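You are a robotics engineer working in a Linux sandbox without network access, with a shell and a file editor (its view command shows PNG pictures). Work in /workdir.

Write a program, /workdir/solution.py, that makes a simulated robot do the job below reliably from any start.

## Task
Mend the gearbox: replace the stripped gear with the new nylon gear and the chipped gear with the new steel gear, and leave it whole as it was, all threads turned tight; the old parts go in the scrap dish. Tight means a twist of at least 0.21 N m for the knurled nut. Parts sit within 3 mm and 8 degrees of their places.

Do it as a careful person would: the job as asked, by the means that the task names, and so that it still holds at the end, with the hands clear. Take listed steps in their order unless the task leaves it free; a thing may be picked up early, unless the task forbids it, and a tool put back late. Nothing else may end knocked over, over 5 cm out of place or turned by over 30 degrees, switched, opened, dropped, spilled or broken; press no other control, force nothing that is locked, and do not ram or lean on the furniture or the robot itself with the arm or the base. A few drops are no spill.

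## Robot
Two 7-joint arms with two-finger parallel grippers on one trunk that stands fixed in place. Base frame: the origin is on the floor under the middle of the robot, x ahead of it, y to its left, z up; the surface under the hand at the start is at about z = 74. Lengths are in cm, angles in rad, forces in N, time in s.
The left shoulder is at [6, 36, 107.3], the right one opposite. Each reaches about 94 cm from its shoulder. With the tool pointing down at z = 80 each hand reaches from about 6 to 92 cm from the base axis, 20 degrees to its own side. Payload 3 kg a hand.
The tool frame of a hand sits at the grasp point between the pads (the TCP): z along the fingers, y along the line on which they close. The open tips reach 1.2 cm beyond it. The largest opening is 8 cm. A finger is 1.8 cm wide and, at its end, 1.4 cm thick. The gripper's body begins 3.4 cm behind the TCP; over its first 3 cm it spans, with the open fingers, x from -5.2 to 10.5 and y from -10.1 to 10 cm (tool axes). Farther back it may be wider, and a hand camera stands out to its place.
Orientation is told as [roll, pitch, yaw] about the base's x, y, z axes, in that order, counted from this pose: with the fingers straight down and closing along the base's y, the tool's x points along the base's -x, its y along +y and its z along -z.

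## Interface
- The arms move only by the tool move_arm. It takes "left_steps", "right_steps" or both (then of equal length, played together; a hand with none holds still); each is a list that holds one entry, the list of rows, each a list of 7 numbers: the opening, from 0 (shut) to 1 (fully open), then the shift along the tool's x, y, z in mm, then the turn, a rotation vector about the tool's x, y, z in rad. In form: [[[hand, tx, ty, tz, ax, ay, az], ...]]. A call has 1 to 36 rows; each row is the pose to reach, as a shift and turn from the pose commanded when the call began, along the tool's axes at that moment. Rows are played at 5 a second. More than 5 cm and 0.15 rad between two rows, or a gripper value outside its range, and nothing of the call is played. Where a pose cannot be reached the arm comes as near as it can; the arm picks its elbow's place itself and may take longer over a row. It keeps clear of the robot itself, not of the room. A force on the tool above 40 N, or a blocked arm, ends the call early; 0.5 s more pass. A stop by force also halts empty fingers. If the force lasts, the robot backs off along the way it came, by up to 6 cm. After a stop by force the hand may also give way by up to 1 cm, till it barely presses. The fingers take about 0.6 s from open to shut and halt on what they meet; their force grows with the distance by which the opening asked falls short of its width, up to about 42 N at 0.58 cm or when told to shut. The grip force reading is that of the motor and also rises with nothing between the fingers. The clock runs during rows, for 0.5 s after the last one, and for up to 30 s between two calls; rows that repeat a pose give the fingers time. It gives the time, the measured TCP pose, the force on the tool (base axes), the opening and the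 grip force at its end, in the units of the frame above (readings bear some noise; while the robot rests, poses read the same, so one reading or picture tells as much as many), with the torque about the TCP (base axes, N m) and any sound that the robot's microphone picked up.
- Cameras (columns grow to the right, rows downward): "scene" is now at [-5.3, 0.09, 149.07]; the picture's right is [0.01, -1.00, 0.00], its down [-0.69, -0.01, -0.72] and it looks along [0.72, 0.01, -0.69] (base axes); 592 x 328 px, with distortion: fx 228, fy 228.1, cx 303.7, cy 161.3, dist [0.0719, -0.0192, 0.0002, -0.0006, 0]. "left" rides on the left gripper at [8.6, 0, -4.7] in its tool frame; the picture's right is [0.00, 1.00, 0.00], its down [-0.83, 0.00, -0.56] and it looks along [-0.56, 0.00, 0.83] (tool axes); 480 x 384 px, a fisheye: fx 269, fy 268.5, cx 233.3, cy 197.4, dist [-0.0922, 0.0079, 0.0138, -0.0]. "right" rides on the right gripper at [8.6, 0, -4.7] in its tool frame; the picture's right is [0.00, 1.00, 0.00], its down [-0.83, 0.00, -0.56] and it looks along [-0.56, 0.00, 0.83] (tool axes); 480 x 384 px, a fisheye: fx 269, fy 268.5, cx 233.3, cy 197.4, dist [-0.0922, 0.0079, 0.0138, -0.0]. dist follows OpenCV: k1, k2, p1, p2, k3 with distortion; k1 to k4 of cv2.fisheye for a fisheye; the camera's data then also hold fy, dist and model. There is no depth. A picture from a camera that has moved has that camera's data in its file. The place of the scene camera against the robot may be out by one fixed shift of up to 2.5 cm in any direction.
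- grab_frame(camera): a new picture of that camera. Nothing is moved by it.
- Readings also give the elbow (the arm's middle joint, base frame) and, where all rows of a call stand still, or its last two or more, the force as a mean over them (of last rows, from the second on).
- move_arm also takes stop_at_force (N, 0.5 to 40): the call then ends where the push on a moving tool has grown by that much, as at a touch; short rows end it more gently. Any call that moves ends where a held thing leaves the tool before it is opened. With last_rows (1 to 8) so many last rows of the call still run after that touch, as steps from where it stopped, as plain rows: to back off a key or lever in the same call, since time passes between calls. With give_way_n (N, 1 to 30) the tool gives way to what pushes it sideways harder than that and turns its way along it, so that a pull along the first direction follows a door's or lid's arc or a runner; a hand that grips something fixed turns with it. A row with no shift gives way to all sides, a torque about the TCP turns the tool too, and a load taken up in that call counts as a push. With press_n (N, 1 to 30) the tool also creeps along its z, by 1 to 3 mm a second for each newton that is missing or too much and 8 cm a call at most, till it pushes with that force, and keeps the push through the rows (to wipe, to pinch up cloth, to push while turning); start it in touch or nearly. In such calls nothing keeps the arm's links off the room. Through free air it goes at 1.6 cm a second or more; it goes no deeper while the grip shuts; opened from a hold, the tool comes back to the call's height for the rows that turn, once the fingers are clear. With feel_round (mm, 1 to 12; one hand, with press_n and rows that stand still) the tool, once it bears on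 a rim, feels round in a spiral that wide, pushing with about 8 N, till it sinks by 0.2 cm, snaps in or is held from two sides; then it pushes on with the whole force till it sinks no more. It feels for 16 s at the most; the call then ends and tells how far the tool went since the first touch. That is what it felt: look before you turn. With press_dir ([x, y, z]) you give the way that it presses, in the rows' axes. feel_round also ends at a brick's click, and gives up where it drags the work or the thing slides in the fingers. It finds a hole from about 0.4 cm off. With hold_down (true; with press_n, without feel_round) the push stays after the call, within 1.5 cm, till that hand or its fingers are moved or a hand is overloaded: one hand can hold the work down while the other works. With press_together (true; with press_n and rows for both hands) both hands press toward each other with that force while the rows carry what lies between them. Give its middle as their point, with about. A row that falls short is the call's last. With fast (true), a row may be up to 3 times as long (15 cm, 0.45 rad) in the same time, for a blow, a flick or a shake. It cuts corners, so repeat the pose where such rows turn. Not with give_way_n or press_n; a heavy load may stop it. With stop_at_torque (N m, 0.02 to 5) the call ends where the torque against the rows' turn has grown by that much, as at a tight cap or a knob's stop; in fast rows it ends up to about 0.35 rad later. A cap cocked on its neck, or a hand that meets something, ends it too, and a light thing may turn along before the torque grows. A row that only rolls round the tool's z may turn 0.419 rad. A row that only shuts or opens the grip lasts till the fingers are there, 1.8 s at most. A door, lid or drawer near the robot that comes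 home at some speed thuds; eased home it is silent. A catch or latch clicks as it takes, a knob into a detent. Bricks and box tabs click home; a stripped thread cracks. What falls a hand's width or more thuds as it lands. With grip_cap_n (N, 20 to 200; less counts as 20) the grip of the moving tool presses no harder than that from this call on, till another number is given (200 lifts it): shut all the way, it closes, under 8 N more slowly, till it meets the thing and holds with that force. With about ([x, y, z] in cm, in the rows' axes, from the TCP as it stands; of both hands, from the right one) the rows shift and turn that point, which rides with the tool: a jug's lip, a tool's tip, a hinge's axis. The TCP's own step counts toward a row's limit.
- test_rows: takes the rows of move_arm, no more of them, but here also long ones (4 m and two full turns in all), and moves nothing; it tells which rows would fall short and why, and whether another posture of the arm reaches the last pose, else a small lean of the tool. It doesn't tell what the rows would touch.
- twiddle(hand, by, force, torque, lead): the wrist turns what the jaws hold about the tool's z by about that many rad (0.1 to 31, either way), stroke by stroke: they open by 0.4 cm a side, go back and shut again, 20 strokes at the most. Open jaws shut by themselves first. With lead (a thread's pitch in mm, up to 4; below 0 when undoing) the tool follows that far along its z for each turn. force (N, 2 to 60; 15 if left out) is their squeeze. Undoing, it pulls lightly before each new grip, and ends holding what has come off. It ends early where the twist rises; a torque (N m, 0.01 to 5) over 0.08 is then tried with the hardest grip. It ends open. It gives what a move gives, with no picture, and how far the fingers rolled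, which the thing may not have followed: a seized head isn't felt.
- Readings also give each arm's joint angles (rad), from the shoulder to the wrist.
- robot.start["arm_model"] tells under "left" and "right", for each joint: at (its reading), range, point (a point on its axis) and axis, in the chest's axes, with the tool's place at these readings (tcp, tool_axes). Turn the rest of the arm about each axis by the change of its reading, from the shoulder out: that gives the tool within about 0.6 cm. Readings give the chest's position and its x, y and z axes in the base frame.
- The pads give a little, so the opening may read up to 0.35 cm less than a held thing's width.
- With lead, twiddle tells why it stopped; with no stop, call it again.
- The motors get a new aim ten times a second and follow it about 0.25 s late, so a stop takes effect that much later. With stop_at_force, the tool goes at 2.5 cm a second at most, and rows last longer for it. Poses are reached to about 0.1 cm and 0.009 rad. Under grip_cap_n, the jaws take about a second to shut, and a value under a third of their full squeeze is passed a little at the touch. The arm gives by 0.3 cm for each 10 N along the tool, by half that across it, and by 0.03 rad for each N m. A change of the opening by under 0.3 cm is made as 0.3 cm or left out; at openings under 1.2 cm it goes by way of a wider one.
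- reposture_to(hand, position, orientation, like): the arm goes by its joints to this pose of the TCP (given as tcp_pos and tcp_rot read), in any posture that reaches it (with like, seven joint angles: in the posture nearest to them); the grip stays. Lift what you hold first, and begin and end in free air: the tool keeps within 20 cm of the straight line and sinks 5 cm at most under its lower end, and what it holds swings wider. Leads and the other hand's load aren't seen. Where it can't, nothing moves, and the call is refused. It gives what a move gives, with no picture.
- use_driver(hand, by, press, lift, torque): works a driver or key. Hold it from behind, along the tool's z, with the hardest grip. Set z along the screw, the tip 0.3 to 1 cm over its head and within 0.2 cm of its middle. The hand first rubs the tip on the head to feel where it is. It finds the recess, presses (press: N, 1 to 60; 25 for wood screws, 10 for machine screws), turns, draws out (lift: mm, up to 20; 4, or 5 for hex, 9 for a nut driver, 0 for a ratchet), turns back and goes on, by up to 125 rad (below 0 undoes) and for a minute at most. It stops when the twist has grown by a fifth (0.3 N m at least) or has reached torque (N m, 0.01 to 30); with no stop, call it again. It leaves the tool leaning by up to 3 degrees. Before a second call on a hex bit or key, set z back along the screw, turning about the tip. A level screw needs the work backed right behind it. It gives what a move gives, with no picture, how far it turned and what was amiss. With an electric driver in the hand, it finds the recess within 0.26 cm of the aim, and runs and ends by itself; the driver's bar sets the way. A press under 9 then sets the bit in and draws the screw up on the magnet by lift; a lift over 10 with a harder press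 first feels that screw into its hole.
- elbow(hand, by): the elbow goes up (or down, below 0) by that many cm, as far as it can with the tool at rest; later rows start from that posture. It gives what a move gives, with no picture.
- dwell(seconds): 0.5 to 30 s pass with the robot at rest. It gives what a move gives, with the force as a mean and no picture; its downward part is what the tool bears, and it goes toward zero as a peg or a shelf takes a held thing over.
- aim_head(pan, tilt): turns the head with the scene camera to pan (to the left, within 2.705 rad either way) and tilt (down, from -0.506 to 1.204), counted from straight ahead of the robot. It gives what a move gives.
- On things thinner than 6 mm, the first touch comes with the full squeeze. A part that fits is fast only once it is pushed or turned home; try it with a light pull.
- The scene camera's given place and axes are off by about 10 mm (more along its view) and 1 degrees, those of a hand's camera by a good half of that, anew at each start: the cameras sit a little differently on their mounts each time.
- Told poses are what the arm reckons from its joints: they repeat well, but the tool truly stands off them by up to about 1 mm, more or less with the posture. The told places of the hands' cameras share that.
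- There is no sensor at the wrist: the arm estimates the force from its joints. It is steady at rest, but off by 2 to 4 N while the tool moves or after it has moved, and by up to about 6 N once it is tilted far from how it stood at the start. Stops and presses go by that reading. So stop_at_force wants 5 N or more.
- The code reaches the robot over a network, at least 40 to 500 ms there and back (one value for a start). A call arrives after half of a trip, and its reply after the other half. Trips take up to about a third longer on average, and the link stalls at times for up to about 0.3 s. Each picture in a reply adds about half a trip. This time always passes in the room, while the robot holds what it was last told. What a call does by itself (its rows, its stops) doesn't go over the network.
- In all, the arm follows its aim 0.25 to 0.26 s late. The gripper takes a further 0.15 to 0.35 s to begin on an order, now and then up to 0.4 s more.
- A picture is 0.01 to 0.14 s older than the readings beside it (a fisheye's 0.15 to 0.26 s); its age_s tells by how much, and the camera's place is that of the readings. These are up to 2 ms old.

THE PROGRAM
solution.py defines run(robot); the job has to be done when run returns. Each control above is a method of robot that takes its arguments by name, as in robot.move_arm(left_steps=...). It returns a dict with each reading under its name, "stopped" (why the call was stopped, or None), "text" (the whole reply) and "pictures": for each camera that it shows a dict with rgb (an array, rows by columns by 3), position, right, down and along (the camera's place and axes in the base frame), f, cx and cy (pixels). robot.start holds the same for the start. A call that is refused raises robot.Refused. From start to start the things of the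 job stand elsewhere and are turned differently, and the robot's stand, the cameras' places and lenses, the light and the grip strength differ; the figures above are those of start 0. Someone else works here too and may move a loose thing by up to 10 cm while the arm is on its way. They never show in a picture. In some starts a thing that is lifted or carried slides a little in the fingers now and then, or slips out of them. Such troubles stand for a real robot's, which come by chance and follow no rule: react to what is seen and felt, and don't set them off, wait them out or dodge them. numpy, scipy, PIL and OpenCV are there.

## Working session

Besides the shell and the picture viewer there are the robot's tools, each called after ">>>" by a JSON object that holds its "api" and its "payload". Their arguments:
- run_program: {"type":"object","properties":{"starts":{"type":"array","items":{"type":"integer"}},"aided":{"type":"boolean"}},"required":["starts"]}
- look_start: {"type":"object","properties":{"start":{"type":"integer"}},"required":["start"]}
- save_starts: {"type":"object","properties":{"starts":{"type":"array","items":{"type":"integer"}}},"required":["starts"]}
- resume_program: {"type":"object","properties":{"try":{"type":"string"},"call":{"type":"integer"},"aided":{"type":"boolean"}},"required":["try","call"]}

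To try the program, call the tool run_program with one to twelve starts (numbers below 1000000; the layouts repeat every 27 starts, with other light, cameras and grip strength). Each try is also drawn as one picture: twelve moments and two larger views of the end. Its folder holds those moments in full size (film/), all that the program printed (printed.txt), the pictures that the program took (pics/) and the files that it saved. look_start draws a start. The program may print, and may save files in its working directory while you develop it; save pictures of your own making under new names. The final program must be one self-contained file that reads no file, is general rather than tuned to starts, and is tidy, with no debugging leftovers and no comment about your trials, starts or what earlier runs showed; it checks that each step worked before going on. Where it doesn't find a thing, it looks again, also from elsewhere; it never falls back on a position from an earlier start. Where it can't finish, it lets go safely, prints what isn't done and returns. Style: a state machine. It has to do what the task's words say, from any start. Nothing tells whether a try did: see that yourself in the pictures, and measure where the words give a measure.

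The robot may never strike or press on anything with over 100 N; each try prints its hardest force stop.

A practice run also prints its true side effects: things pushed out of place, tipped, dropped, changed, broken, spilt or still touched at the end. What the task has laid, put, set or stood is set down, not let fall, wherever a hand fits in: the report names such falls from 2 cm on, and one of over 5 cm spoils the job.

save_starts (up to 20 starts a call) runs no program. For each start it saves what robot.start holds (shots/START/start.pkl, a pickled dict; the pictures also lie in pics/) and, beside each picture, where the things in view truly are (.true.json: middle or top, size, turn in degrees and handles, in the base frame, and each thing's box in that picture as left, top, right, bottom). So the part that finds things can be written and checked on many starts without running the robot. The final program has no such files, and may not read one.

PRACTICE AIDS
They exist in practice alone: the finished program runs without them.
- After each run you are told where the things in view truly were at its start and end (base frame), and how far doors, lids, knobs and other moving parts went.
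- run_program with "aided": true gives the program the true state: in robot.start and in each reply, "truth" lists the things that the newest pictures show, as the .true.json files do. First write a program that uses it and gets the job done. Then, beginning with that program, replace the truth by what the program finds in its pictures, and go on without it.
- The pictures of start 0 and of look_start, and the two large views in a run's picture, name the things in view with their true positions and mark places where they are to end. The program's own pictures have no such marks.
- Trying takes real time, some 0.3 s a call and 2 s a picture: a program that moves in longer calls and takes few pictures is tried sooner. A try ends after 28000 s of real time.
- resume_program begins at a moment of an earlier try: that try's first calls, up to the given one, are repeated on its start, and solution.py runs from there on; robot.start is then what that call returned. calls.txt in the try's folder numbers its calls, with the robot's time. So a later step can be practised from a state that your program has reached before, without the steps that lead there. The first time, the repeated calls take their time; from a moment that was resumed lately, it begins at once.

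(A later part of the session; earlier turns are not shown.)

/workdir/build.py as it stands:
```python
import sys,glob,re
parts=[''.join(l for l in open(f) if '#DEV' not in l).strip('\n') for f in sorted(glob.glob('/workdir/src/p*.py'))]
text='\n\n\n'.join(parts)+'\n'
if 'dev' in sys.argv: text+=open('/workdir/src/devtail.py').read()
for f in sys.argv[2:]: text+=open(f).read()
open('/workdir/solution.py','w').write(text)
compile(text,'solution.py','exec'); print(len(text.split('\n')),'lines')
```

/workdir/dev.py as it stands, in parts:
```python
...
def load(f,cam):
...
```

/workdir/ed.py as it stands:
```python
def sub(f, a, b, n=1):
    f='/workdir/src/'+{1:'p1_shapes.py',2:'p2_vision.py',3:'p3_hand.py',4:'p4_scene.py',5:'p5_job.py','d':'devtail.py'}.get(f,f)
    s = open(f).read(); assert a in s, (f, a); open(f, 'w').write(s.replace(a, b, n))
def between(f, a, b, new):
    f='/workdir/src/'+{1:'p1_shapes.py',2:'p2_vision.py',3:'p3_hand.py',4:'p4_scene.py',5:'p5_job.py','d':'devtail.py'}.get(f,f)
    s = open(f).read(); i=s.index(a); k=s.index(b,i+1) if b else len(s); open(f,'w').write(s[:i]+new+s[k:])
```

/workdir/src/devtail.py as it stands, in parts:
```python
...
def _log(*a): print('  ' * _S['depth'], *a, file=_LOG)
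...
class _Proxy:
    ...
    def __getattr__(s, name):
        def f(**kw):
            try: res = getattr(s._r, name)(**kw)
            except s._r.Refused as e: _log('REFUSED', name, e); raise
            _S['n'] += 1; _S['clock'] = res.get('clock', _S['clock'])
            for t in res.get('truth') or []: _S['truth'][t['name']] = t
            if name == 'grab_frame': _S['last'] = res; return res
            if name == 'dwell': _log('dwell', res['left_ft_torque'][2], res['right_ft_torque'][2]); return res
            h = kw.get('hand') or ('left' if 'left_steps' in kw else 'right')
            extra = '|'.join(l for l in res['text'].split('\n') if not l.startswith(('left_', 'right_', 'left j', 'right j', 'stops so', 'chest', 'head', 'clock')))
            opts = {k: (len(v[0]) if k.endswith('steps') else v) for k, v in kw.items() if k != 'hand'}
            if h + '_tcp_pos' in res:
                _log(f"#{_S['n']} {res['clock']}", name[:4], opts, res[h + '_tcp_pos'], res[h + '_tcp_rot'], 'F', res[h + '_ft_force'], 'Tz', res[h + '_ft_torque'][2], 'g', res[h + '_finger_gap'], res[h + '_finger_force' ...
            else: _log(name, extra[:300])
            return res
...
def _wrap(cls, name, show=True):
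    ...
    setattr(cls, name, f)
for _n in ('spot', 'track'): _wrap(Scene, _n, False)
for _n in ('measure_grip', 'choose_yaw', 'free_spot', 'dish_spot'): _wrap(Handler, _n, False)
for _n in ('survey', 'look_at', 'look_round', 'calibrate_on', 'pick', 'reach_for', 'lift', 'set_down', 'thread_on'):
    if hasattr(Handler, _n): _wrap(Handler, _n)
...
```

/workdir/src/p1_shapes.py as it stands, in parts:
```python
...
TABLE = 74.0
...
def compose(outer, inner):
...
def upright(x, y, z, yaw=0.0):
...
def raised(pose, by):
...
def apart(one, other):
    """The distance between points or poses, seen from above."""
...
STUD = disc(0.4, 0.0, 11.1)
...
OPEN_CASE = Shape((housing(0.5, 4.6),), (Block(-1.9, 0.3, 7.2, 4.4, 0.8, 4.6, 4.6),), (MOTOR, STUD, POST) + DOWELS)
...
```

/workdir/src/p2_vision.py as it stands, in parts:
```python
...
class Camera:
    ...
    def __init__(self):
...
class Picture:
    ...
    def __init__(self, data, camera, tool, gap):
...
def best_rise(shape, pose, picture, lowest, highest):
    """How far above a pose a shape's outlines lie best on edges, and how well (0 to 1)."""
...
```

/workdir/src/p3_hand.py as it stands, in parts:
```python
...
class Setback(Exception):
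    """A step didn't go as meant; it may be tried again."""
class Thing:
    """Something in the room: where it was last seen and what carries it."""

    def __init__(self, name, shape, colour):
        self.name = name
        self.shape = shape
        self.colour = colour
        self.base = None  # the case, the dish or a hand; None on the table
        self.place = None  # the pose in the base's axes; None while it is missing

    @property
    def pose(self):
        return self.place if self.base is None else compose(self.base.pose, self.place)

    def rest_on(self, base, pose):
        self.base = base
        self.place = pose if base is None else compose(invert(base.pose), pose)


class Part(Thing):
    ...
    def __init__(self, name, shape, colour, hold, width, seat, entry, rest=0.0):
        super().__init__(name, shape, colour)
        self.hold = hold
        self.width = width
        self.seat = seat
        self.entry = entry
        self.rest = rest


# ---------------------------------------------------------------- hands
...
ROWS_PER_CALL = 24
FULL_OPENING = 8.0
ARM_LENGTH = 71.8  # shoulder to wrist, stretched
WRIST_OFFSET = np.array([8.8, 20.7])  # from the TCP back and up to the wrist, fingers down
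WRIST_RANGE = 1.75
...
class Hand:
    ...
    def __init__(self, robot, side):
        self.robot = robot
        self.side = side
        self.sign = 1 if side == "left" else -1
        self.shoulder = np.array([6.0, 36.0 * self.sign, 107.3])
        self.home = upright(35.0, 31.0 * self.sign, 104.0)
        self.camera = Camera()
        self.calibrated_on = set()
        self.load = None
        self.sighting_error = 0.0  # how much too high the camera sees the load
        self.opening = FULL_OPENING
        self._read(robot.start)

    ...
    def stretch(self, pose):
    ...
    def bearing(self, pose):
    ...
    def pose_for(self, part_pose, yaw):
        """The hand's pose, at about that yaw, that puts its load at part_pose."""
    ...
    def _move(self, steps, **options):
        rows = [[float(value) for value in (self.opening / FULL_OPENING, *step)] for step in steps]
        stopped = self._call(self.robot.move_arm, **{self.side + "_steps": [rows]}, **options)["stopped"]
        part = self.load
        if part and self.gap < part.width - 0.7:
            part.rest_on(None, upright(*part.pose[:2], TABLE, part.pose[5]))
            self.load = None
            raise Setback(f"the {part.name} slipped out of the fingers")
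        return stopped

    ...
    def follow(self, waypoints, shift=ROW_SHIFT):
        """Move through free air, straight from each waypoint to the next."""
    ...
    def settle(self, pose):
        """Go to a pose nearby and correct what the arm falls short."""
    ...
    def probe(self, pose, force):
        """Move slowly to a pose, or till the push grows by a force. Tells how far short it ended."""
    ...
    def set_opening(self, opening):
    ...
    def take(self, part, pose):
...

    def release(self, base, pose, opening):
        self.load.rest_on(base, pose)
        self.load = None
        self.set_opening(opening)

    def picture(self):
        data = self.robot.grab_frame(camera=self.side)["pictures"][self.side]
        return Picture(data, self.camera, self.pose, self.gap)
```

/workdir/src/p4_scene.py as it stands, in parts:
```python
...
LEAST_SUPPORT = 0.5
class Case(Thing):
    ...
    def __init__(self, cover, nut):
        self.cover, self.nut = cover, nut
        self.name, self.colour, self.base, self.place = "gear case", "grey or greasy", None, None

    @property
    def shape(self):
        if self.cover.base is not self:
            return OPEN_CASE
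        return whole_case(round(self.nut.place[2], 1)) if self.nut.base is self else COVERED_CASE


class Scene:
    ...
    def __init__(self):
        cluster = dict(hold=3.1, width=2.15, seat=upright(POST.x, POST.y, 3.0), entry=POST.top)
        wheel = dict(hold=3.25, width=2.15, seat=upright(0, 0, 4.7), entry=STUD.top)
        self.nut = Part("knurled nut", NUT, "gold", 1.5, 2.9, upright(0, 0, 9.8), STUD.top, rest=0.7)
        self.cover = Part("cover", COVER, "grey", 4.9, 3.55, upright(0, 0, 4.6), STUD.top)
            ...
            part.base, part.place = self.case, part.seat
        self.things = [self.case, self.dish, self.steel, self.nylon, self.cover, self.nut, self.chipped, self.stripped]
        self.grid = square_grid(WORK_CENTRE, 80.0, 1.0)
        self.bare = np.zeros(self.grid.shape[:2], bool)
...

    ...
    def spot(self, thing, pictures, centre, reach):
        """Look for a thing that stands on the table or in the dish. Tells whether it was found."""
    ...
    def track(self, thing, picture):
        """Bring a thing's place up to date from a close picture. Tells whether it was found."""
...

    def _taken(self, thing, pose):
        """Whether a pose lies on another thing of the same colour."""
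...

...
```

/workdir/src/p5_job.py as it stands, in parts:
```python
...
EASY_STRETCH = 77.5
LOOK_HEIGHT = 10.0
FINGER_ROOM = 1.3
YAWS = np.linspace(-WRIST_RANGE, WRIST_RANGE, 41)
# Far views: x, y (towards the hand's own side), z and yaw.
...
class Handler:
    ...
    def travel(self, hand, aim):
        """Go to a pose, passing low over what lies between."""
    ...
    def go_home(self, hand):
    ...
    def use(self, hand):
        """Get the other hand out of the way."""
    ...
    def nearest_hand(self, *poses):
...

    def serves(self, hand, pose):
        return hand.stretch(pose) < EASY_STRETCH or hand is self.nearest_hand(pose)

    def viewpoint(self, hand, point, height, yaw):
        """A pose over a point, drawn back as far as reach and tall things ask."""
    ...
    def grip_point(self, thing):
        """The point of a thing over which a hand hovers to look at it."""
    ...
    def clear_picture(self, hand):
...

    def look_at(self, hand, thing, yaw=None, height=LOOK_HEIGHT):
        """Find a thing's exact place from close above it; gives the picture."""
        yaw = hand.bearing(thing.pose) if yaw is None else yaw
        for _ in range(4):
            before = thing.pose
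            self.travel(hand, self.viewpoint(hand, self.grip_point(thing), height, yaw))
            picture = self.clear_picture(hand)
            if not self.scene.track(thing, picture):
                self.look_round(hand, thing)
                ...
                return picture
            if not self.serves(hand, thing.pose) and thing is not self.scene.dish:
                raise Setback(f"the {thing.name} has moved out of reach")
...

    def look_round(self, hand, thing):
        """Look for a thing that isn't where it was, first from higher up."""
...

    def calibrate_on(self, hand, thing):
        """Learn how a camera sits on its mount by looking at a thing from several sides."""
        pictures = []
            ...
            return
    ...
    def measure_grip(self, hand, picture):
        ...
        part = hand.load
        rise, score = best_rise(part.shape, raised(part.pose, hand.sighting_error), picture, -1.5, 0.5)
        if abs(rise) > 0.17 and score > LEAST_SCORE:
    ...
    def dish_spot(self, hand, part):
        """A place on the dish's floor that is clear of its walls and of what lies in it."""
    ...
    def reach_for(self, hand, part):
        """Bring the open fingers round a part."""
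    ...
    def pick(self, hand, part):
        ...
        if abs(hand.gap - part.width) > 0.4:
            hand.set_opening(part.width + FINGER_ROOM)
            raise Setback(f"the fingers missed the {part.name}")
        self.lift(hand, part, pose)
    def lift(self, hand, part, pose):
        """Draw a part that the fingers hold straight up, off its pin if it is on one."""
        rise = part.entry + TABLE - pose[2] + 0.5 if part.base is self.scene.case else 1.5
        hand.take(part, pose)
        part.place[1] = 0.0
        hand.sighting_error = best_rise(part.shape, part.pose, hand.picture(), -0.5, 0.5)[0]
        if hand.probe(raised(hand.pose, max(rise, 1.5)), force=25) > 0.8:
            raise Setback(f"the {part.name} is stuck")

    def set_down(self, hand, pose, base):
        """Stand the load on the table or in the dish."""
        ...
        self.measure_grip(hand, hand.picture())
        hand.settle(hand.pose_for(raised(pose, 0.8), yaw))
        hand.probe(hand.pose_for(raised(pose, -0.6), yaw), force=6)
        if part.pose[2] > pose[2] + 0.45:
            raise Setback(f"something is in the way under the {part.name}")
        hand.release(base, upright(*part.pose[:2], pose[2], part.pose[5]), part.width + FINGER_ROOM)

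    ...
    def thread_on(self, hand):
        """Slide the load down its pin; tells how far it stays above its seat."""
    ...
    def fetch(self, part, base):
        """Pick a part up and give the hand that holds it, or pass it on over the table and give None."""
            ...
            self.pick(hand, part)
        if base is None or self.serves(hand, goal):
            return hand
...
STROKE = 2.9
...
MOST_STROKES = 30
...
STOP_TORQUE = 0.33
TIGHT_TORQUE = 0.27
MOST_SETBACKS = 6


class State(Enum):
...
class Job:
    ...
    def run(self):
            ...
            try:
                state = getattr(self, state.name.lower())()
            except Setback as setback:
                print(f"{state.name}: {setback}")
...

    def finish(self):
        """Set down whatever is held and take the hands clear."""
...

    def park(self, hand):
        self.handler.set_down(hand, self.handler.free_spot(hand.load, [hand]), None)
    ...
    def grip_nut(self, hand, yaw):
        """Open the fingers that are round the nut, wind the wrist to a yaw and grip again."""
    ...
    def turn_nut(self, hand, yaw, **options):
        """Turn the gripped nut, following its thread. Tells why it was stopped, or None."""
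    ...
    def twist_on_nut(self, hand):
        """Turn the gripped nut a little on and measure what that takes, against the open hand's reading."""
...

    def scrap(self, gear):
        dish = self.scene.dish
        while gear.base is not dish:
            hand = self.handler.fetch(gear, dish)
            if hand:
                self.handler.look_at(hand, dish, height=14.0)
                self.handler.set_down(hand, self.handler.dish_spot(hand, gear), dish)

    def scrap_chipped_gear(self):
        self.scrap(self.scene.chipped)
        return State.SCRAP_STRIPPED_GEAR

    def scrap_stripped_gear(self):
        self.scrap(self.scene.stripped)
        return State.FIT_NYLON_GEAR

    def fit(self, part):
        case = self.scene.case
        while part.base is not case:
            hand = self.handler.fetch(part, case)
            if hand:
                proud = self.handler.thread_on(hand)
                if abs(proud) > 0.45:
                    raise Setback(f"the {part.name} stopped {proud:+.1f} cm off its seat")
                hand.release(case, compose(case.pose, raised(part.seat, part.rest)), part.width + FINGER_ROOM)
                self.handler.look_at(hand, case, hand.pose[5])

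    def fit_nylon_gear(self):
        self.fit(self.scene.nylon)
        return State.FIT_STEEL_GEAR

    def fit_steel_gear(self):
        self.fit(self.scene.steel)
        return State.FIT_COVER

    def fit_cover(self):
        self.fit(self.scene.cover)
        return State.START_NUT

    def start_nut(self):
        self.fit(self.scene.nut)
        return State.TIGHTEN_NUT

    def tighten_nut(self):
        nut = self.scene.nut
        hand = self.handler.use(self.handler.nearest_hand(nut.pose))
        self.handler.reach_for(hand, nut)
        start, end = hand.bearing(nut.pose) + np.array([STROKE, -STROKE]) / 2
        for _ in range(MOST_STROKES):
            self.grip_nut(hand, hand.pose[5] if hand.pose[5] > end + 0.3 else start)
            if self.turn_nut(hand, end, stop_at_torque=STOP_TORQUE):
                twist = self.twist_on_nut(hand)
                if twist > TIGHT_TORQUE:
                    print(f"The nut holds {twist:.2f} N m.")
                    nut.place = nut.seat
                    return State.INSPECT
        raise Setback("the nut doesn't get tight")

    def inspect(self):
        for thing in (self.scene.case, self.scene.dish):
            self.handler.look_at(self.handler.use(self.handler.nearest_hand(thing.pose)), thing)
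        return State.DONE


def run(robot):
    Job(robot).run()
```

```bash
cd /workdir && python3 t13.py 023_start1 023_start13 023_start3 019_start5 2>&1 | cut -c1-190 | head -90
```

```text
start1 v005 remove_nut     | clu -       0.05@ 2.75 s0 0.04 | whe -       0.48@ 3.25 s0 0.21 | cov gea+0.0 0.47@-0.50 s0 0.36 | nut knu+0.0 0.46@-0.50 s0 0.28
start1 v010 remove_nut     | clu -       0.06@-0.50 s0 0.06 | whe -       0.28@ 3.45 s0 0.19 | cov gea+0.0 0.69@-0.05 s0 0.69 | nut knu+0.0 0.92@-0.00 s0 0.92
start1 v013 remove_cover   | clu -       0.07@ 1.20 s0 0.06 | whe -       0.31@ 2.45 s0 0.14 | cov gea+0.0 0.71@-0.10 s0 0.71 | nut -       0.19@-0.30 s0 0.13
start1 v016 scrap_chipped_ | clu str+0.0 0.71@ 0.05 s0 0.71 | whe chi+0.0 0.40@ 2.25 s0 0.36 | cov -       0.49@-0.15 s0 0.49 | nut -       0.30@-0.50 s0 0.20
start1 v020 scrap_stripped | clu str+0.0 0.80@ 0.10 s0 0.80 | whe -       0.28@ 2.25 s0 0.20 | cov -       0.45@-0.10 s0 0.45 | nut -       0.33@-0.35 s0 0.30
start1 v024 fit_nylon_gear | clu -       0.52@-0.50 s0 0.26 | whe -       0.30@ 2.20 s0 0.13 | cov -       0.50@-0.20 s0 0.49 | nut -       0.28@-0.50 s0 0.19
start1 v028 fit_nylon_gear | clu nyl+0.0 0.86@ 0.10 s0 0.86 | whe -       0.29@ 2.30 s0 0.16 | cov -       0.45@-0.00 s0 0.45 | nut -       0.38@-0.35 s0 0.34
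start1 v029 fit_steel_gear | clu nyl+0.0 0.63@ 0.70 s0 0.49 | whe -       0.35@ 2.65 s0 0.16 | cov -       0.41@ 0.25 s0 0.40 | nut -       0.39@-0.35 s0 0.30
start1 v034 fit_steel_gear | clu nyl+0.0 0.81@ 0.20 s0 0.80 | whe -       0.38@ 2.45 s0 0.18 | cov -       0.41@ 0.05 s0 0.41 | nut -       0.39@-0.40 s0 0.23
start1 v038 fit_steel_gear | clu nyl+0.0 0.76@ 0.25 s0 0.75 | whe ste+0.0 0.63@ 0.10 s0 0.63 | cov -       0.41@-0.50 s0 0.40 | nut -       0.35@-0.50 s0 0.20
start1 v039 fit_cover      | clu nyl+0.0 0.75@ 0.10 s0 0.75 | whe ste+0.0 0.64@-0.20 s0 0.63 | cov -       0.46@-0.25 s0 0.46 | nut -       0.25@-0.30 s0 0.18
start1 v043 fit_cover      | clu nyl+0.0 0.07@ 0.70 s0 0.04 | whe ste+0.0 0.35@ 2.40 s0 0.15 | cov gea+0.0 0.73@ 0.05 s0 0.73 | nut -       0.21@-0.50 s0 0.09
start1 v044 start_nut      | clu nyl+0.0 0.05@ 0.95 s0 0.04 | whe ste+0.0 0.23@ 2.30 s0 0.10 | cov gea+0.0 0.69@-0.00 s0 0.69 | nut -       0.22@-0.35 s0 0.14
start1 v048 start_nut      | clu nyl+0.0 0.09@-0.15 s0 0.08 | whe ste+0.0 0.23@ 3.00 s0 0.17 | cov gea+0.0 0.66@-0.00 s0 0.66 | nut knu+0.7 0.93@ 0.70 s0 0.50
start1 v049 tighten_nut    | clu nyl+0.0 0.09@-0.50 s0 0.06 | whe ste+0.0 0.23@ 2.95 s0 0.16 | cov gea+0.0 0.66@ 0.05 s0 0.66 | nut knu+0.7 0.93@ 0.65 s0 0.54
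start1 v050 tighten_nut    | clu nyl+0.0 0.07@-0.50 s0 0.03 | whe ste+0.0 0.33@ 3.45 s0 0.20 | cov gea+0.0 0.67@-0.20 s0 0.67 | nut knu+0.0 0.91@-0.15 s0 0.91
start1 v051 inspect        | clu nyl+0.0 0.06@-0.05 s0 0.06 | whe ste+0.0 0.32@ 3.45 s0 0.19 | cov gea+0.0 0.67@-0.10 s0 0.67 | nut knu+0.0 0.91@-0.05 s0 0.91
start13 v005 remove_nut     | clu -       0.06@ 0.75 s0 0.05 | whe -       0.47@ 3.45 s0 0.23 | cov gea+0.0 0.62@-0.45 s0 0.56 | nut knu+0.0 0.93@-0.50 s0 0.66
start13 v010 remove_nut     | clu -       0.06@ 2.00 s0 0.03 | whe -       0.31@ 3.45 s0 0.19 | cov gea+0.0 0.63@ 0.05 s0 0.63 | nut knu+0.0 0.91@-0.00 s0 0.91
start13 v013 remove_cover   | clu -       0.07@ 3.15 s0 0.04 | whe -       0.30@ 3.45 s0 0.16 | cov gea+0.0 0.67@-0.20 s0 0.67 | nut -       0.41@-0.50 s0 0.10
start13 v016 scrap_chipped_ | clu str+0.0 0.75@-0.00 s0 0.75 | whe chi+0.0 0.42@ 2.55 s0 0.40 | cov -       0.44@ 0.15 s0 0.44 | nut -       0.38@-0.50 s0 0.22
start13 v020 scrap_stripped | clu str+0.0 0.76@-0.00 s0 0.76 | whe -       0.40@ 2.55 s0 0.18 | cov -       0.46@ 0.05 s0 0.46 | nut -       0.44@-0.50 s0 0.34
start13 v025 scrap_stripped | clu str+0.0 0.75@-0.00 s0 0.75 | whe -       0.40@ 3.30 s0 0.20 | cov -       0.44@-0.00 s0 0.44 | nut -       0.39@-0.50 s0 0.28
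start13 v035 fit_nylon_gear | clu -       0.53@-0.50 s0 0.35 | whe -       0.36@ 2.40 s0 0.17 | cov -       0.32@-0.50 s0 0.30 | nut -       0.35@-0.50 s0 0.21
start13 v039 fit_nylon_gear | clu nyl+0.0 0.82@ 0.05 s0 0.82 | whe -       0.38@ 2.60 s0 0.20 | cov -       0.45@ 0.20 s0 0.44 | nut -       0.41@-0.40 s0 0.28
start13 v043 fit_steel_gear | clu nyl+0.0 0.84@-0.00 s0 0.84 | whe -       0.36@ 2.35 s0 0.17 | cov -       0.31@-0.50 s0 0.29 | nut -       0.34@-0.50 s0 0.18
start13 v047 fit_steel_gear | clu nyl+0.0 0.76@-0.00 s0 0.76 | whe ste+0.0 0.66@-0.15 s0 0.66 | cov -       0.40@-0.50 s0 0.38 | nut -       0.37@-0.50 s0 0.21
start13 v048 fit_cover      | clu nyl+0.0 0.77@ 0.05 s0 0.77 | whe ste+0.0 0.64@-0.00 s0 0.64 | cov -       0.33@-0.50 s0 0.26 | nut -       0.28@-0.50 s0 0.16
start13 v053 fit_cover      | clu nyl+0.0 0.04@ 0.65 s0 0.03 | whe ste+0.0 0.29@ 2.45 s0 0.15 | cov gea+0.0 0.68@-0.05 s0 0.68 | nut -       0.31@-0.50 s0 0.13
start13 v054 start_nut      | clu nyl+0.0 0.06@ 1.60 s0 0.04 | whe ste+0.0 0.30@ 2.55 s0 0.14 | cov gea+0.0 0.69@-0.10 s0 0.69 | nut -       0.39@-0.50 s0 0.19
start13 v058 start_nut      | clu nyl+0.0 0.06@ 1.55 s0 0.04 | whe ste+0.0 0.27@ 3.10 s0 0.18 | cov gea+0.0 0.58@-0.30 s0 0.57 | nut knu+0.7 0.94@ 0.70 s0 0.39
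start13 v059 tighten_nut    | clu nyl+0.0 0.07@ 2.45 s0 0.07 | whe ste+0.0 0.30@ 3.20 s0 0.17 | cov gea+0.0 0.58@ 0.15 s0 0.58 | nut knu+0.7 0.93@ 0.70 s0 0.40
start13 v060 tighten_nut    | clu nyl+0.0 0.07@-0.50 s0 0.05 | whe ste+0.0 0.36@ 3.45 s0 0.20 | cov gea+0.0 0.66@ 0.05 s0 0.66 | nut knu+0.0 0.91@-0.05 s0 0.91
start13 v061 tighten_nut    | clu nyl+0.0 0.06@-0.25 s0 0.06 | whe ste+0.0 0.34@ 3.45 s0 0.19 | cov gea+0.0 0.66@-0.05 s0 0.66 | nut knu+0.0 0.92@-0.05 s0 0.92
start13 v062 tighten_nut    | clu nyl+0.0 0.07@-0.35 s0 0.05 | whe ste+0.0 0.35@ 3.45 s0 0.19 | cov gea+0.0 0.65@-0.00 s0 0.65 | nut knu+0.0 0.91@-0.05 s0 0.91
start13 v064 tighten_nut    | clu nyl+0.0 0.08@-0.15 s0 0.08 | whe ste+0.0 0.38@ 3.45 s0 0.20 | cov gea+0.0 0.67@-0.05 s0 0.67 | nut knu+0.0 0.91@-0.05 s0 0.91
start3 v005 remove_nut     | clu -       0.07@ 0.95 s0 0.04 | whe -       0.29@ 3.45 s0 0.20 | cov -       0.62@-0.05 s0 0.62 | nut knu+0.0 0.91@-0.00 s0 0.91
start3 v010 remove_nut     | clu -       0.06@ 0.45 s0 0.04 | whe -       0.27@ 3.45 s0 0.20 | cov gea+0.0 0.60@-0.00 s0 0.60 | nut knu+0.0 0.91@-0.05 s0 0.91
start3 v013 remove_cover   | clu -       0.05@ 0.70 s0 0.04 | whe -       0.27@ 2.45 s0 0.12 | cov gea+0.0 0.68@ 0.05 s0 0.68 | nut -       0.25@-0.50 s0 0.07
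start3 v016 scrap_chipped_ | clu str+0.0 0.62@ 0.05 s0 0.62 | whe chi+0.0 0.41@-0.00 s0 0.41 | cov -       0.48@-0.10 s0 0.48 | nut -       0.36@-0.50 s0 0.18
start3 v028 scrap_stripped | clu str+0.0 0.72@ 0.10 s0 0.72 | whe -       0.31@ 2.20 s0 0.18 | cov -       0.47@-0.10 s0 0.47 | nut -       0.38@-0.40 s0 0.30
start3 v035 fit_nylon_gear | clu -       0.51@-0.45 s0 0.26 | whe -       0.34@ 2.40 s0 0.18 | cov -       0.30@-0.50 s0 0.28 | nut -       0.38@-0.50 s0 0.26
start3 v039 fit_nylon_gear | clu nyl+0.0 0.76@ 0.05 s0 0.76 | whe -       0.30@ 3.45 s0 0.21 | cov -       0.46@-0.05 s0 0.46 | nut -       0.38@-0.50 s0 0.27
start3 v040 fit_steel_gear | clu nyl+0.0 0.70@-0.00 s0 0.70 | whe -       0.33@ 3.45 s0 0.18 | cov -       0.33@-0.50 s0 0.28 | nut -       0.36@-0.50 s0 0.23
start3 v044 fit_steel_gear | clu nyl+0.0 0.70@ 0.05 s0 0.70 | whe ste+0.0 0.58@ 0.10 s0 0.58 | cov -       0.47@-0.30 s0 0.46 | nut -       0.28@-0.50 s0 0.21
start3 v045 fit_cover      | clu nyl+0.0 0.63@-0.00 s0 0.63 | whe ste+0.0 0.59@ 0.05 s0 0.59 | cov -       0.33@-0.50 s0 0.24 | nut -       0.24@-0.50 s0 0.20
start3 v047 fit_cover      | clu nyl+0.0 0.66@-0.00 s0 0.66 | whe ste+0.0 0.56@-0.00 s0 0.56 | cov -       0.35@-0.50 s0 0.24 | nut -       0.29@-0.50 s0 0.20
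start3 v052 fit_cover      | clu nyl+0.0 0.06@ 1.90 s0 0.04 | whe ste+0.0 0.31@ 2.50 s0 0.11 | cov gea+0.0 0.67@ 0.05 s0 0.67 | nut -       0.23@-0.50 s0 0.11
start3 v053 start_nut      | clu nyl+0.0 0.06@ 0.50 s0 0.03 | whe ste+0.0 0.33@ 2.40 s0 0.13 | cov gea+0.0 0.69@-0.00 s0 0.69 | nut -       0.30@-0.50 s0 0.09
start3 v057 start_nut      | clu nyl+0.0 0.06@-0.50 s0 0.04 | whe ste+0.0 0.22@ 0.80 s0 0.19 | cov gea+0.0 0.58@ 0.05 s0 0.58 | nut knu+0.7 0.93@ 0.65 s0 0.41
start3 v058 tighten_nut    | clu nyl+0.0 0.05@-0.40 s0 0.05 | whe ste+0.0 0.23@ 0.85 s0 0.15 | cov gea+0.0 0.59@ 0.15 s0 0.59 | nut knu+0.7 0.92@ 0.65 s0 0.41
start3 v063 tighten_nut    | clu nyl+0.0 0.07@-0.40 s0 0.06 | whe ste+0.0 0.35@ 3.45 s0 0.21 | cov gea+0.0 0.64@-0.05 s0 0.64 | nut knu+0.0 0.91@-0.10 s0 0.91
start5 v003 remove_nut     | clu -       0.06@ 0.60 s0 0.05 | whe -       0.34@ 3.45 s0 0.16 | cov gea+0.0 0.65@-0.05 s0 0.65 | nut knu+0.0 0.90@-0.10 s0 0.90
start5 v008 remove_nut     | clu -       0.07@ 2.75 s0 0.06 | whe -       0.28@ 3.45 s0 0.16 | cov gea+0.0 0.65@ 0.05 s0 0.65 | nut knu+0.0 0.92@-0.00 s0 0.92
start5 v012 remove_cover   | clu -       0.05@ 0.35 s0 0.03 | whe -       0.27@ 2.45 s0 0.13 | cov gea+0.0 0.72@-0.15 s0 0.72 | nut -       0.17@-0.45 s0 0.12
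start5 v015 scrap_chipped_ | clu str+0.0 0.75@-0.00 s0 0.75 | whe chi+0.0 0.39@-0.15 s0 0.39 | cov -       0.42@ 0.10 s0 0.42 | nut -       0.43@-0.50 s0 0.21
start5 v019 scrap_stripped | clu str+0.0 0.77@ 0.05 s0 0.77 | whe -       0.32@ 3.40 s0 0.18 | cov -       0.40@ 0.10 s0 0.40 | nut -       0.37@-0.45 s0 0.20
start5 v031 fit_nylon_gear | clu -       0.52@-0.50 s0 0.35 | whe -       0.31@ 2.45 s0 0.17 | cov -       0.36@ 0.05 s0 0.36 | nut -       0.40@-0.50 s0 0.15
start5 v033 fit_nylon_gear | clu -       0.51@-0.50 s0 0.33 | whe -       0.33@ 2.40 s0 0.20 | cov -       0.39@-0.00 s0 0.39 | nut -       0.37@-0.50 s0 0.15
start5 v041 fit_steel_gear | clu nyl+0.0 0.86@ 0.15 s0 0.86 | whe -       0.30@ 3.45 s0 0.17 | cov -       0.36@ 0.05 s0 0.36 | nut -       0.35@-0.50 s0 0.16
start5 v045 fit_cover      | clu nyl+0.0 0.76@ 0.20 s0 0.76 | whe ste+0.0 0.60@ 0.10 s0 0.60 | cov -       0.36@ 0.05 s0 0.36 | nut -       0.24@-0.35 s0 0.17
start5 v049 start_nut      | clu nyl+0.0 0.05@ 2.60 s0 0.04 | whe ste+0.0 0.24@ 2.00 s0 0.12 | cov gea+0.0 0.72@-0.15 s0 0.71 | nut -       0.32@-0.45 s0 0.24
```

```bash
cd /workdir && cat > /tmp/ed1.py <<'EOF'
from ed import *
# Thing / Case tidy
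sub(3, '''        self.shape = shape
        self.colour = colour
''', '''        self.own_shape = shape
        self.colour = colour
''')
sub(3, '''    @property
    def pose(self):
        return self.place if''', '''    @property
    def shape(self):
        return self.own_shape

    @property
    def pose(self):
        return self.place if''')
sub(3, '''        self.rest = rest
''', '''        self.rest = rest
        self.astray = False  # it isn't where it was put, or it has slipped, and hasn't been seen since
''')
sub(4, '''        self.cover, self.nut = cover, nut
        self.name, self.colour, self.base, self.place = "gear case", "grey or greasy", None, None
''', '''        super().__init__("gear case", OPEN_CASE, "grey or greasy")
        self.cover = cover
        self.nut = nut
''')
sub(4, "            return OPEN_CASE\n", "            return self.own_shape\n")
sub(4, '''        self.things = [self.case, self.dish, self.steel, self.nylon, self.cover, self.nut, self.chipped, self.stripped]
''', '''        self.parts = [self.steel, self.nylon, self.cover, self.nut, self.chipped, self.stripped]
        self.things = [self.case, self.dish] + self.parts
''')
sub(4, '''    def _taken(self''', '''    def rise_on_pin(self, part, picture, highest):
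        """How far above its seat a picture shows a part on its pin, or None if it doesn't."""
        rise, score = best_rise(part.shape, compose(self.case.pose, part.seat), picture, -0.15, highest)
        return rise if score > LEAST_SUPPORT else None

    def _taken(self''')
# hand
sub(3, "FULL_OPENING = 8.0\n", "FULL_OPENING = 8.0\nFINGER_ROOM = 1.3\n")
sub(5, "FINGER_ROOM = 1.3\n", "")
sub(3, '''            self.load = None
            raise Setback(f"the {part.name} slipped''', '''            part.astray = True
            self.load = None
            raise Setback(f"the {part.name} slipped''')
between(3, "    def release(self", "    def picture(self", '''    def release(self, base, pose):
        """Let go of the load where it stands."""
        self.load.rest_on(base, pose)
        self.load = None
        self.back_off()

    def back_off(self):
        """Open the fingers a little and draw them up."""
        self.set_opening(self.gap + FINGER_ROOM)
        self.follow([raised(self.pose, 4.0)])

''')
# handler
sub(5, '''    def serves(self, hand, pose):
        return hand.stretch(pose) < EASY_STRETCH or hand is self.nearest_hand(pose)
''', '''    def serves(self, hand, pose, slack=0.0):
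        return hand.stretch(pose) <= max(EASY_STRETCH, self.nearest_hand(pose).stretch(pose)) + slack
''')
sub(5, "if not self.serves(hand, thing.pose) and thing", "if not self.serves(hand, thing.pose, slack=1.5) and thing")
sub(5, "if base is None or self.serves(hand, goal):", "if base is None or self.serves(hand, goal, slack=1.5):")
sub(5, "picture, -1.5, 0.5)", "picture, -1.5, 0.8)")
sub(5, '''            hand.set_opening(part.width + FINGER_ROOM)
            raise Setback(f"the fingers missed the {part.name}")''', '''            raise Setback(f"the fingers missed the {part.name}")''')
sub(5, '''        hand.settle(hand.pose_for(raised(pose, 0.8), yaw))
        hand.probe(hand.pose_for(raised(pose, -0.6), yaw), force=6)
        if part.pose[2] > pose[2] + 0.45:
''', '''        hand.settle(hand.pose_for(raised(pose, 1.0), yaw))
        hand.probe(hand.pose_for(raised(pose, -1.0), yaw), force=6)
        if part.pose[2] > pose[2] + 0.6:
''')
sub(5, "part.pose[5]), part.width + FINGER_ROOM)", "part.pose[5]))")
sub(5, '''    def calibrate_on(self''', '''    def find_astray(self, part):
        """See where a part has got to: on its pin, on the table or in the dish."""
        scene = self.scene
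        hand = self.use(self.nearest_hand(part.pose))
        hand.opening = FULL_OPENING
        point = upright(*part.pose[:2], TABLE + STUD.top)
        for turn in (0.0, 0.8, -0.8):
            self.travel(hand, self.viewpoint(hand, point, 8.0, hand.bearing(point) + turn))
            picture = hand.picture()
            rise = scene.rise_on_pin(part, picture, part.entry - part.seat[2])
            if rise is not None and apart(point, compose(scene.case.pose, part.seat)) < 5.0:
                part.base, part.place = scene.case, raised(part.seat, rise)
                break
            if scene.spot(part, [picture], point, 16.0):
                break
        else:
            self.look_round(hand, part)
        part.astray = False

    def calibrate_on(self''')
# job
sub(5, '''            try:
                state = getattr''', '''            try:
                self.recover()
                state = getattr''')
between(5, "    def finish(self)", "    def park(self", '''    def recover(self):
        """After a setback, free the fingers and find what has gone astray."""
        for hand in self.handler.hands:
            if not hand.load and not hand.opening:
                hand.back_off()
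        for part in self.scene.parts:
            if part.astray:
                self.handler.find_astray(part)

    def finish(self):
        """Set down whatever is held and take the hands clear."""
        for hand in sorted(self.handler.hands, key=lambda hand: hand.pose[2]):
            for attempt in range(4):
                try:
                    if hand.load and attempt < 2:
                        self.park(hand)
                    elif hand.load:
                        hand.probe(upright(*hand.pose[:2], TABLE, hand.pose[5]), force=6)
                        hand.release(None, hand.load.pose)
                    elif not hand.opening:
                        hand.back_off()
                    self.handler.go_home(hand)
                    break
                except Setback as setback:
                    print(f"clearing up: {setback}")

''')
between(5, "    def scrap(self, gear)", "    def scrap_chipped_gear", '''    def scrap(self, gear):
        handler, dish = self.handler, self.scene.dish
        while gear.base is not dish:
            hand = handler.fetch(gear, dish)
            if hand:
                handler.look_at(hand, dish, height=14.0)
                handler.set_down(hand, handler.dish_spot(hand, gear), dish)
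                if not self.scene.track(dish, handler.view(hand, dish, 14.0)) or not self.lies_in_dish(hand, gear):
                    raise Setback(f"the {gear.name} isn't in the dish")

    def lies_in_dish(self, hand, gear):
        """Check by looking that a gear is where it was put."""
        gear.astray = not self.scene.spot(gear, [self.handler.view(hand, gear, LOOK_HEIGHT)], gear.pose, 10.0)
        return not gear.astray and gear.base is self.scene.dish

''')
between(5, "    def fit(self, part)", "    def fit_nylon_gear", '''    def fit(self, part):
        case = self.scene.case
        while part.base is not case or part.place[2] > part.seat[2] + part.rest + SEAT_TOLERANCE:
            hand = self.handler.fetch(part, case)
            if hand:
                proud = self.handler.thread_on(hand)
                if abs(proud) > SEAT_TOLERANCE:
                    self.handler.draw_off(hand)
                    self.park(hand)
                    raise Setback(f"the {part.name} stopped {proud:+.1f} cm off its seat")
                hand.release(case, compose(case.pose, raised(part.seat, part.rest)))
                if not self.sits(hand, part, part.rest):
                    part.astray = True
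                    raise Setback(f"the {part.name} isn't seen on its seat")

    def sits(self, hand, part, rise):
        """Check by looking that a part is no higher than that above its seat."""
        for turn in (0.0, 0.8, -0.8):
            picture = self.handler.look_at(hand, self.scene.case, hand.bearing(self.scene.case.pose) + turn)
            seen = self.scene.rise_on_pin(part, picture, rise + 1.0)
            if seen is not None and seen < rise + 0.3:
                return True
        return False

''')
sub(5, "MOST_SETBACKS = 6\n", "SEAT_TOLERANCE = 0.45\nMOST_SETBACKS = 6\n")
sub(5, "TIGHT_TORQUE = 0.27", "TIGHT_TORQUE = 0.25")
between(5, "    def tighten_nut(self)", "def run(robot)", '''    def tighten_nut(self):
        """Turn the nut down till its twist has measured tight twice."""
        nut = self.scene.nut
        hand = self.handler.use(self.handler.nearest_hand(nut.pose))
        self.handler.reach_for(hand, nut)
        start, end = hand.bearing(nut.pose) + np.array([STROKE, -STROKE]) / 2
        tight = []
        for _ in range(MOST_STROKES):
            self.grip_nut(hand, hand.pose[5] if hand.pose[5] > end + 0.3 else start)
            if self.turn_nut(hand, end, stop_at_torque=STOP_TORQUE):
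                twist = self.twist_on_nut(hand)
                tight += [twist] * int(twist > TIGHT_TORQUE)
            if len(tight) == 2:
                print(f"The nut holds a twist of {min(tight):.2f} N m.")
                nut.place = nut.seat
                hand.back_off()
                return State.INSPECT
        raise Setback("the nut doesn't get tight")

    def inspect(self):
        scene, handler = self.scene, self.handler
        if not self.sits(handler.use(handler.nearest_hand(scene.case.pose)), scene.nut, 0.0):
            raise Setback("the nut isn't down on the cover")
        hand = handler.use(handler.nearest_hand(scene.dish.pose))
        handler.look_at(hand, scene.dish)
        for gear in (scene.chipped, scene.stripped):
            if not self.lies_in_dish(hand, gear):
                self.recover()
                self.scrap(gear)
        return State.DONE


''')
sub(5, '''    def look_at(self''', '''    def view(self, hand, thing, height, yaw=None):
        """A picture from above a thing."""
        yaw = hand.bearing(thing.pose) if yaw is None else yaw
        self.travel(hand, self.viewpoint(hand, self.grip_point(thing), height, yaw))
        return self.clear_picture(hand)

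    def look_at(self''')
sub(5, '''        yaw = hand.bearing(thing.pose) if yaw is None else yaw
        for _ in range(4):
            before = thing.pose
            self.travel(hand, self.viewpoint(hand, self.grip_point(thing), height, yaw))
            picture = self.clear_picture(hand)
''', '''        for _ in range(4):
            before = thing.pose
            picture = self.view(hand, thing, height, yaw)
''')
sub(5, '''        rise = part.entry + TABLE - pose[2] + 0.5 if part.base is self.scene.case else 1.5
        hand.take(part, pose)
''', '''        on_pin = part.base is self.scene.case
        hand.take(part, pose)
''')
between(5, "        if hand.probe(raised(hand.pose, max(rise", "    def set_down", '''        self.draw_off(hand, on_pin)

    def draw_off(self, hand, on_pin=True):
        part = hand.load
        rise = max(1.5, on_pin * (TABLE + part.entry + 0.5 - part.pose[2]))
        if hand.probe(raised(hand.pose, rise), force=25) > 0.8:
            raise Setback(f"the {part.name} is stuck")

''')
sub('d', "'lift', 'set_down', 'thread_on')", "'lift', 'set_down', 'thread_on', 'find_astray')")
sub('d', "for _n in ('spot', 'track'): _wrap(Scene, _n, False)", "for _n in ('spot', 'track', 'rise_on_pin'): _wrap(Scene, _n, False)\n_wrap(Job, 'twist_on_nut', False)")
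sub('d', "if name == 'dwell': _log('dwell', res['left_ft_torque'][2], res['right_ft_torque'][2]); return res", "if name == 'dwell': return res")
EOF
python3 /tmp/ed1.py && python3 build.py dev
```

```text
1457 lines
```

>>> {"api": "run_program", "payload": {"starts": [9,10,11,12], "aided": true}}

```text
start 9: the program ran to its end; ended at 1141 s after 597 calls; force stops 0; side effects: none; picture: runs/025_start9/film.png
truly, at the start (base frame, cm): gear case middle [69.3, 28.0, 79.6], turned -80.0 degrees; nylon gear middle [54.8, 22.9, 75.9], turned -68.0 degrees; steel gear middle [61.4, 33.4, 75.4], turned -101.0 degrees; gearbox cover middle [69.8, 22.2, 81.2], turned -80.0 degrees; knurled nut middle [69.9, 20.3, 84.7], turned -80.0 degrees; scrap top [63.0, -28.0, 74.4], turned -90.0 degrees; scrap dish middle [63.0, -28.0, 75.1], turned -90.0 degrees; leaflet middle [91.7, -1.4, 87.3], turned -96.0 degrees
truly, at the end (base frame, cm): gear case middle [69.3, 28.0, 79.6], turned -80.0 degrees; gearbox cover middle [69.8, 22.2, 81.2], turned -80.0 degrees; knurled nut middle [69.8, 20.3, 84.7], turned -36.0 degrees; stripped gear middle [66.2, -30.0, 76.3], turned -109.0 degrees; chipped gear middle [60.0, -27.8, 75.8], turned -108.0 degrees; scrap top [63.0, -28.0, 74.4], turned -90.0 degrees; scrap dish middle [63.0, -28.0, 75.1], turned -90.0 degrees
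The nut holds a twist of 0.26 N m.
The gearbox is mended.

start 10: the program ran to its end; ended at 913 s after 514 calls; force stops 0; side effects: none; picture: runs/025_start10/film.png
truly, at the start (base frame, cm): gear case middle [60.6, -1.3, 79.6], turned -126.0 degrees; nylon gear middle [63.7, 20.6, 75.9], turned -123.0 degrees; steel gear middle [66.2, 29.9, 75.4], turned -85.0 degrees; gearbox cover middle [56.8, -5.7, 81.2], turned -126.0 degrees; knurled nut middle [55.5, -7.0, 84.7], turned -126.0 degrees; scrap top [63.0, -28.0, 74.4], turned -90.0 degrees; scrap dish middle [63.0, -28.0, 75.1], turned -90.0 degrees
truly, at the end (base frame, cm): gear case middle [60.6, -1.3, 79.6], turned -126.0 degrees; nylon gear middle [58.1, -3.4, 78.9], turned -179.0 degrees; steel gear middle [55.4, -7.0, 80.1], turned -155.0 degrees; gearbox cover middle [56.8, -5.7, 81.2], turned -126.0 degrees; knurled nut middle [55.4, -7.1, 84.7], turned -74.0 degrees; stripped gear middle [66.2, -30.2, 76.3], turned -153.0 degrees; chipped gear middle [59.7, -28.0, 75.8], turned -148.0 degrees; scrap top [63.0, -28.0, 74.4], turned -90.0 degrees; scrap dish middle [63.0, -28.0, 75.1], turned -90.0 degrees
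The nut holds a twist of 0.26 N m.
The gearbox is mended.

start 11: the program ran to its end; ended at 1105 s after 698 calls; force stops 0; side effects: none; picture: runs/025_start11/film.png
truly, at the start (base frame, cm): gear case middle [72.7, -6.5, 79.6], turned -111.0 degrees; nylon gear middle [56.7, 4.3, 75.9], turned -107.0 degrees; steel gear middle [72.6, 23.9, 75.4], turned -86.0 degrees; gearbox cover middle [70.2, -11.8, 81.2], turned -111.0 degrees; knurled nut middle [69.2, -13.4, 84.7], turned -111.0 degrees; scrap top [68.0, -33.0, 74.4], turned -90.0 degrees; scrap dish middle [68.0, -33.0, 75.1], turned -90.0 degrees
truly, at the end (base frame, cm): gear case middle [72.7, -6.6, 79.6], turned -111.0 degrees; nylon gear middle [70.8, -9.3, 78.9], turned -118.0 degrees; steel gear middle [69.2, -13.5, 80.1], turned -134.0 degrees; gearbox cover middle [70.2, -11.8, 81.2], turned -111.0 degrees; knurled nut middle [69.2, -13.5, 84.7], turned -59.0 degrees; stripped gear middle [71.0, -35.3, 76.3], turned -135.0 degrees; chipped gear middle [64.7, -33.0, 75.8], turned -137.0 degrees; scrap top [68.0, -33.0, 74.4], turned -90.0 degrees; scrap dish middle [68.0, -33.0, 75.1], turned -90.0 degrees
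TIGHTEN_NUT: the nut doesn't get tight
The nut holds a twist of 0.28 N m.
The gearbox is mended.

start 12: the program ran to its end; ended at 1047 s after 622 calls; force stops 0; side effects: none; picture: runs/025_start12/film.png
truly, at the start (base frame, cm): gear case middle [72.5, 0.1, 79.6], turned -92.0 degrees; nylon gear middle [52.0, 21.3, 75.9], turned -70.0 degrees; steel gear middle [68.9, 19.6, 75.4], turned -93.0 degrees; gearbox cover middle [71.7, -5.6, 81.2], turned -92.0 degrees; knurled nut middle [71.4, -7.5, 84.7], turned -92.0 degrees; scrap top [63.0, -28.0, 74.4], turned -90.0 degrees; scrap dish middle [63.0, -28.0, 75.1], turned -90.0 degrees
truly, at the end (base frame, cm): gear case middle [72.5, 0.1, 79.6], turned -93.0 degrees; nylon gear middle [71.5, -3.0, 78.9], turned -75.0 degrees; steel gear middle [71.3, -7.6, 80.1], turned -90.0 degrees; gearbox cover middle [71.7, -5.7, 81.2], turned -93.0 degrees; knurled nut middle [71.3, -7.5, 84.7], turned -39.0 degrees; stripped gear middle [66.3, -30.2, 76.3], turned -133.0 degrees; chipped gear middle [59.8, -28.0, 75.8], turned -133.0 degrees; scrap top [63.0, -28.0, 74.4], turned -90.0 degrees; scrap dish middle [63.0, -28.0, 75.1], turned -90.0 degrees
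FIT_COVER: the fingers missed the cover
The nut holds a twist of 0.26 N m.
The gearbox is mended.
```

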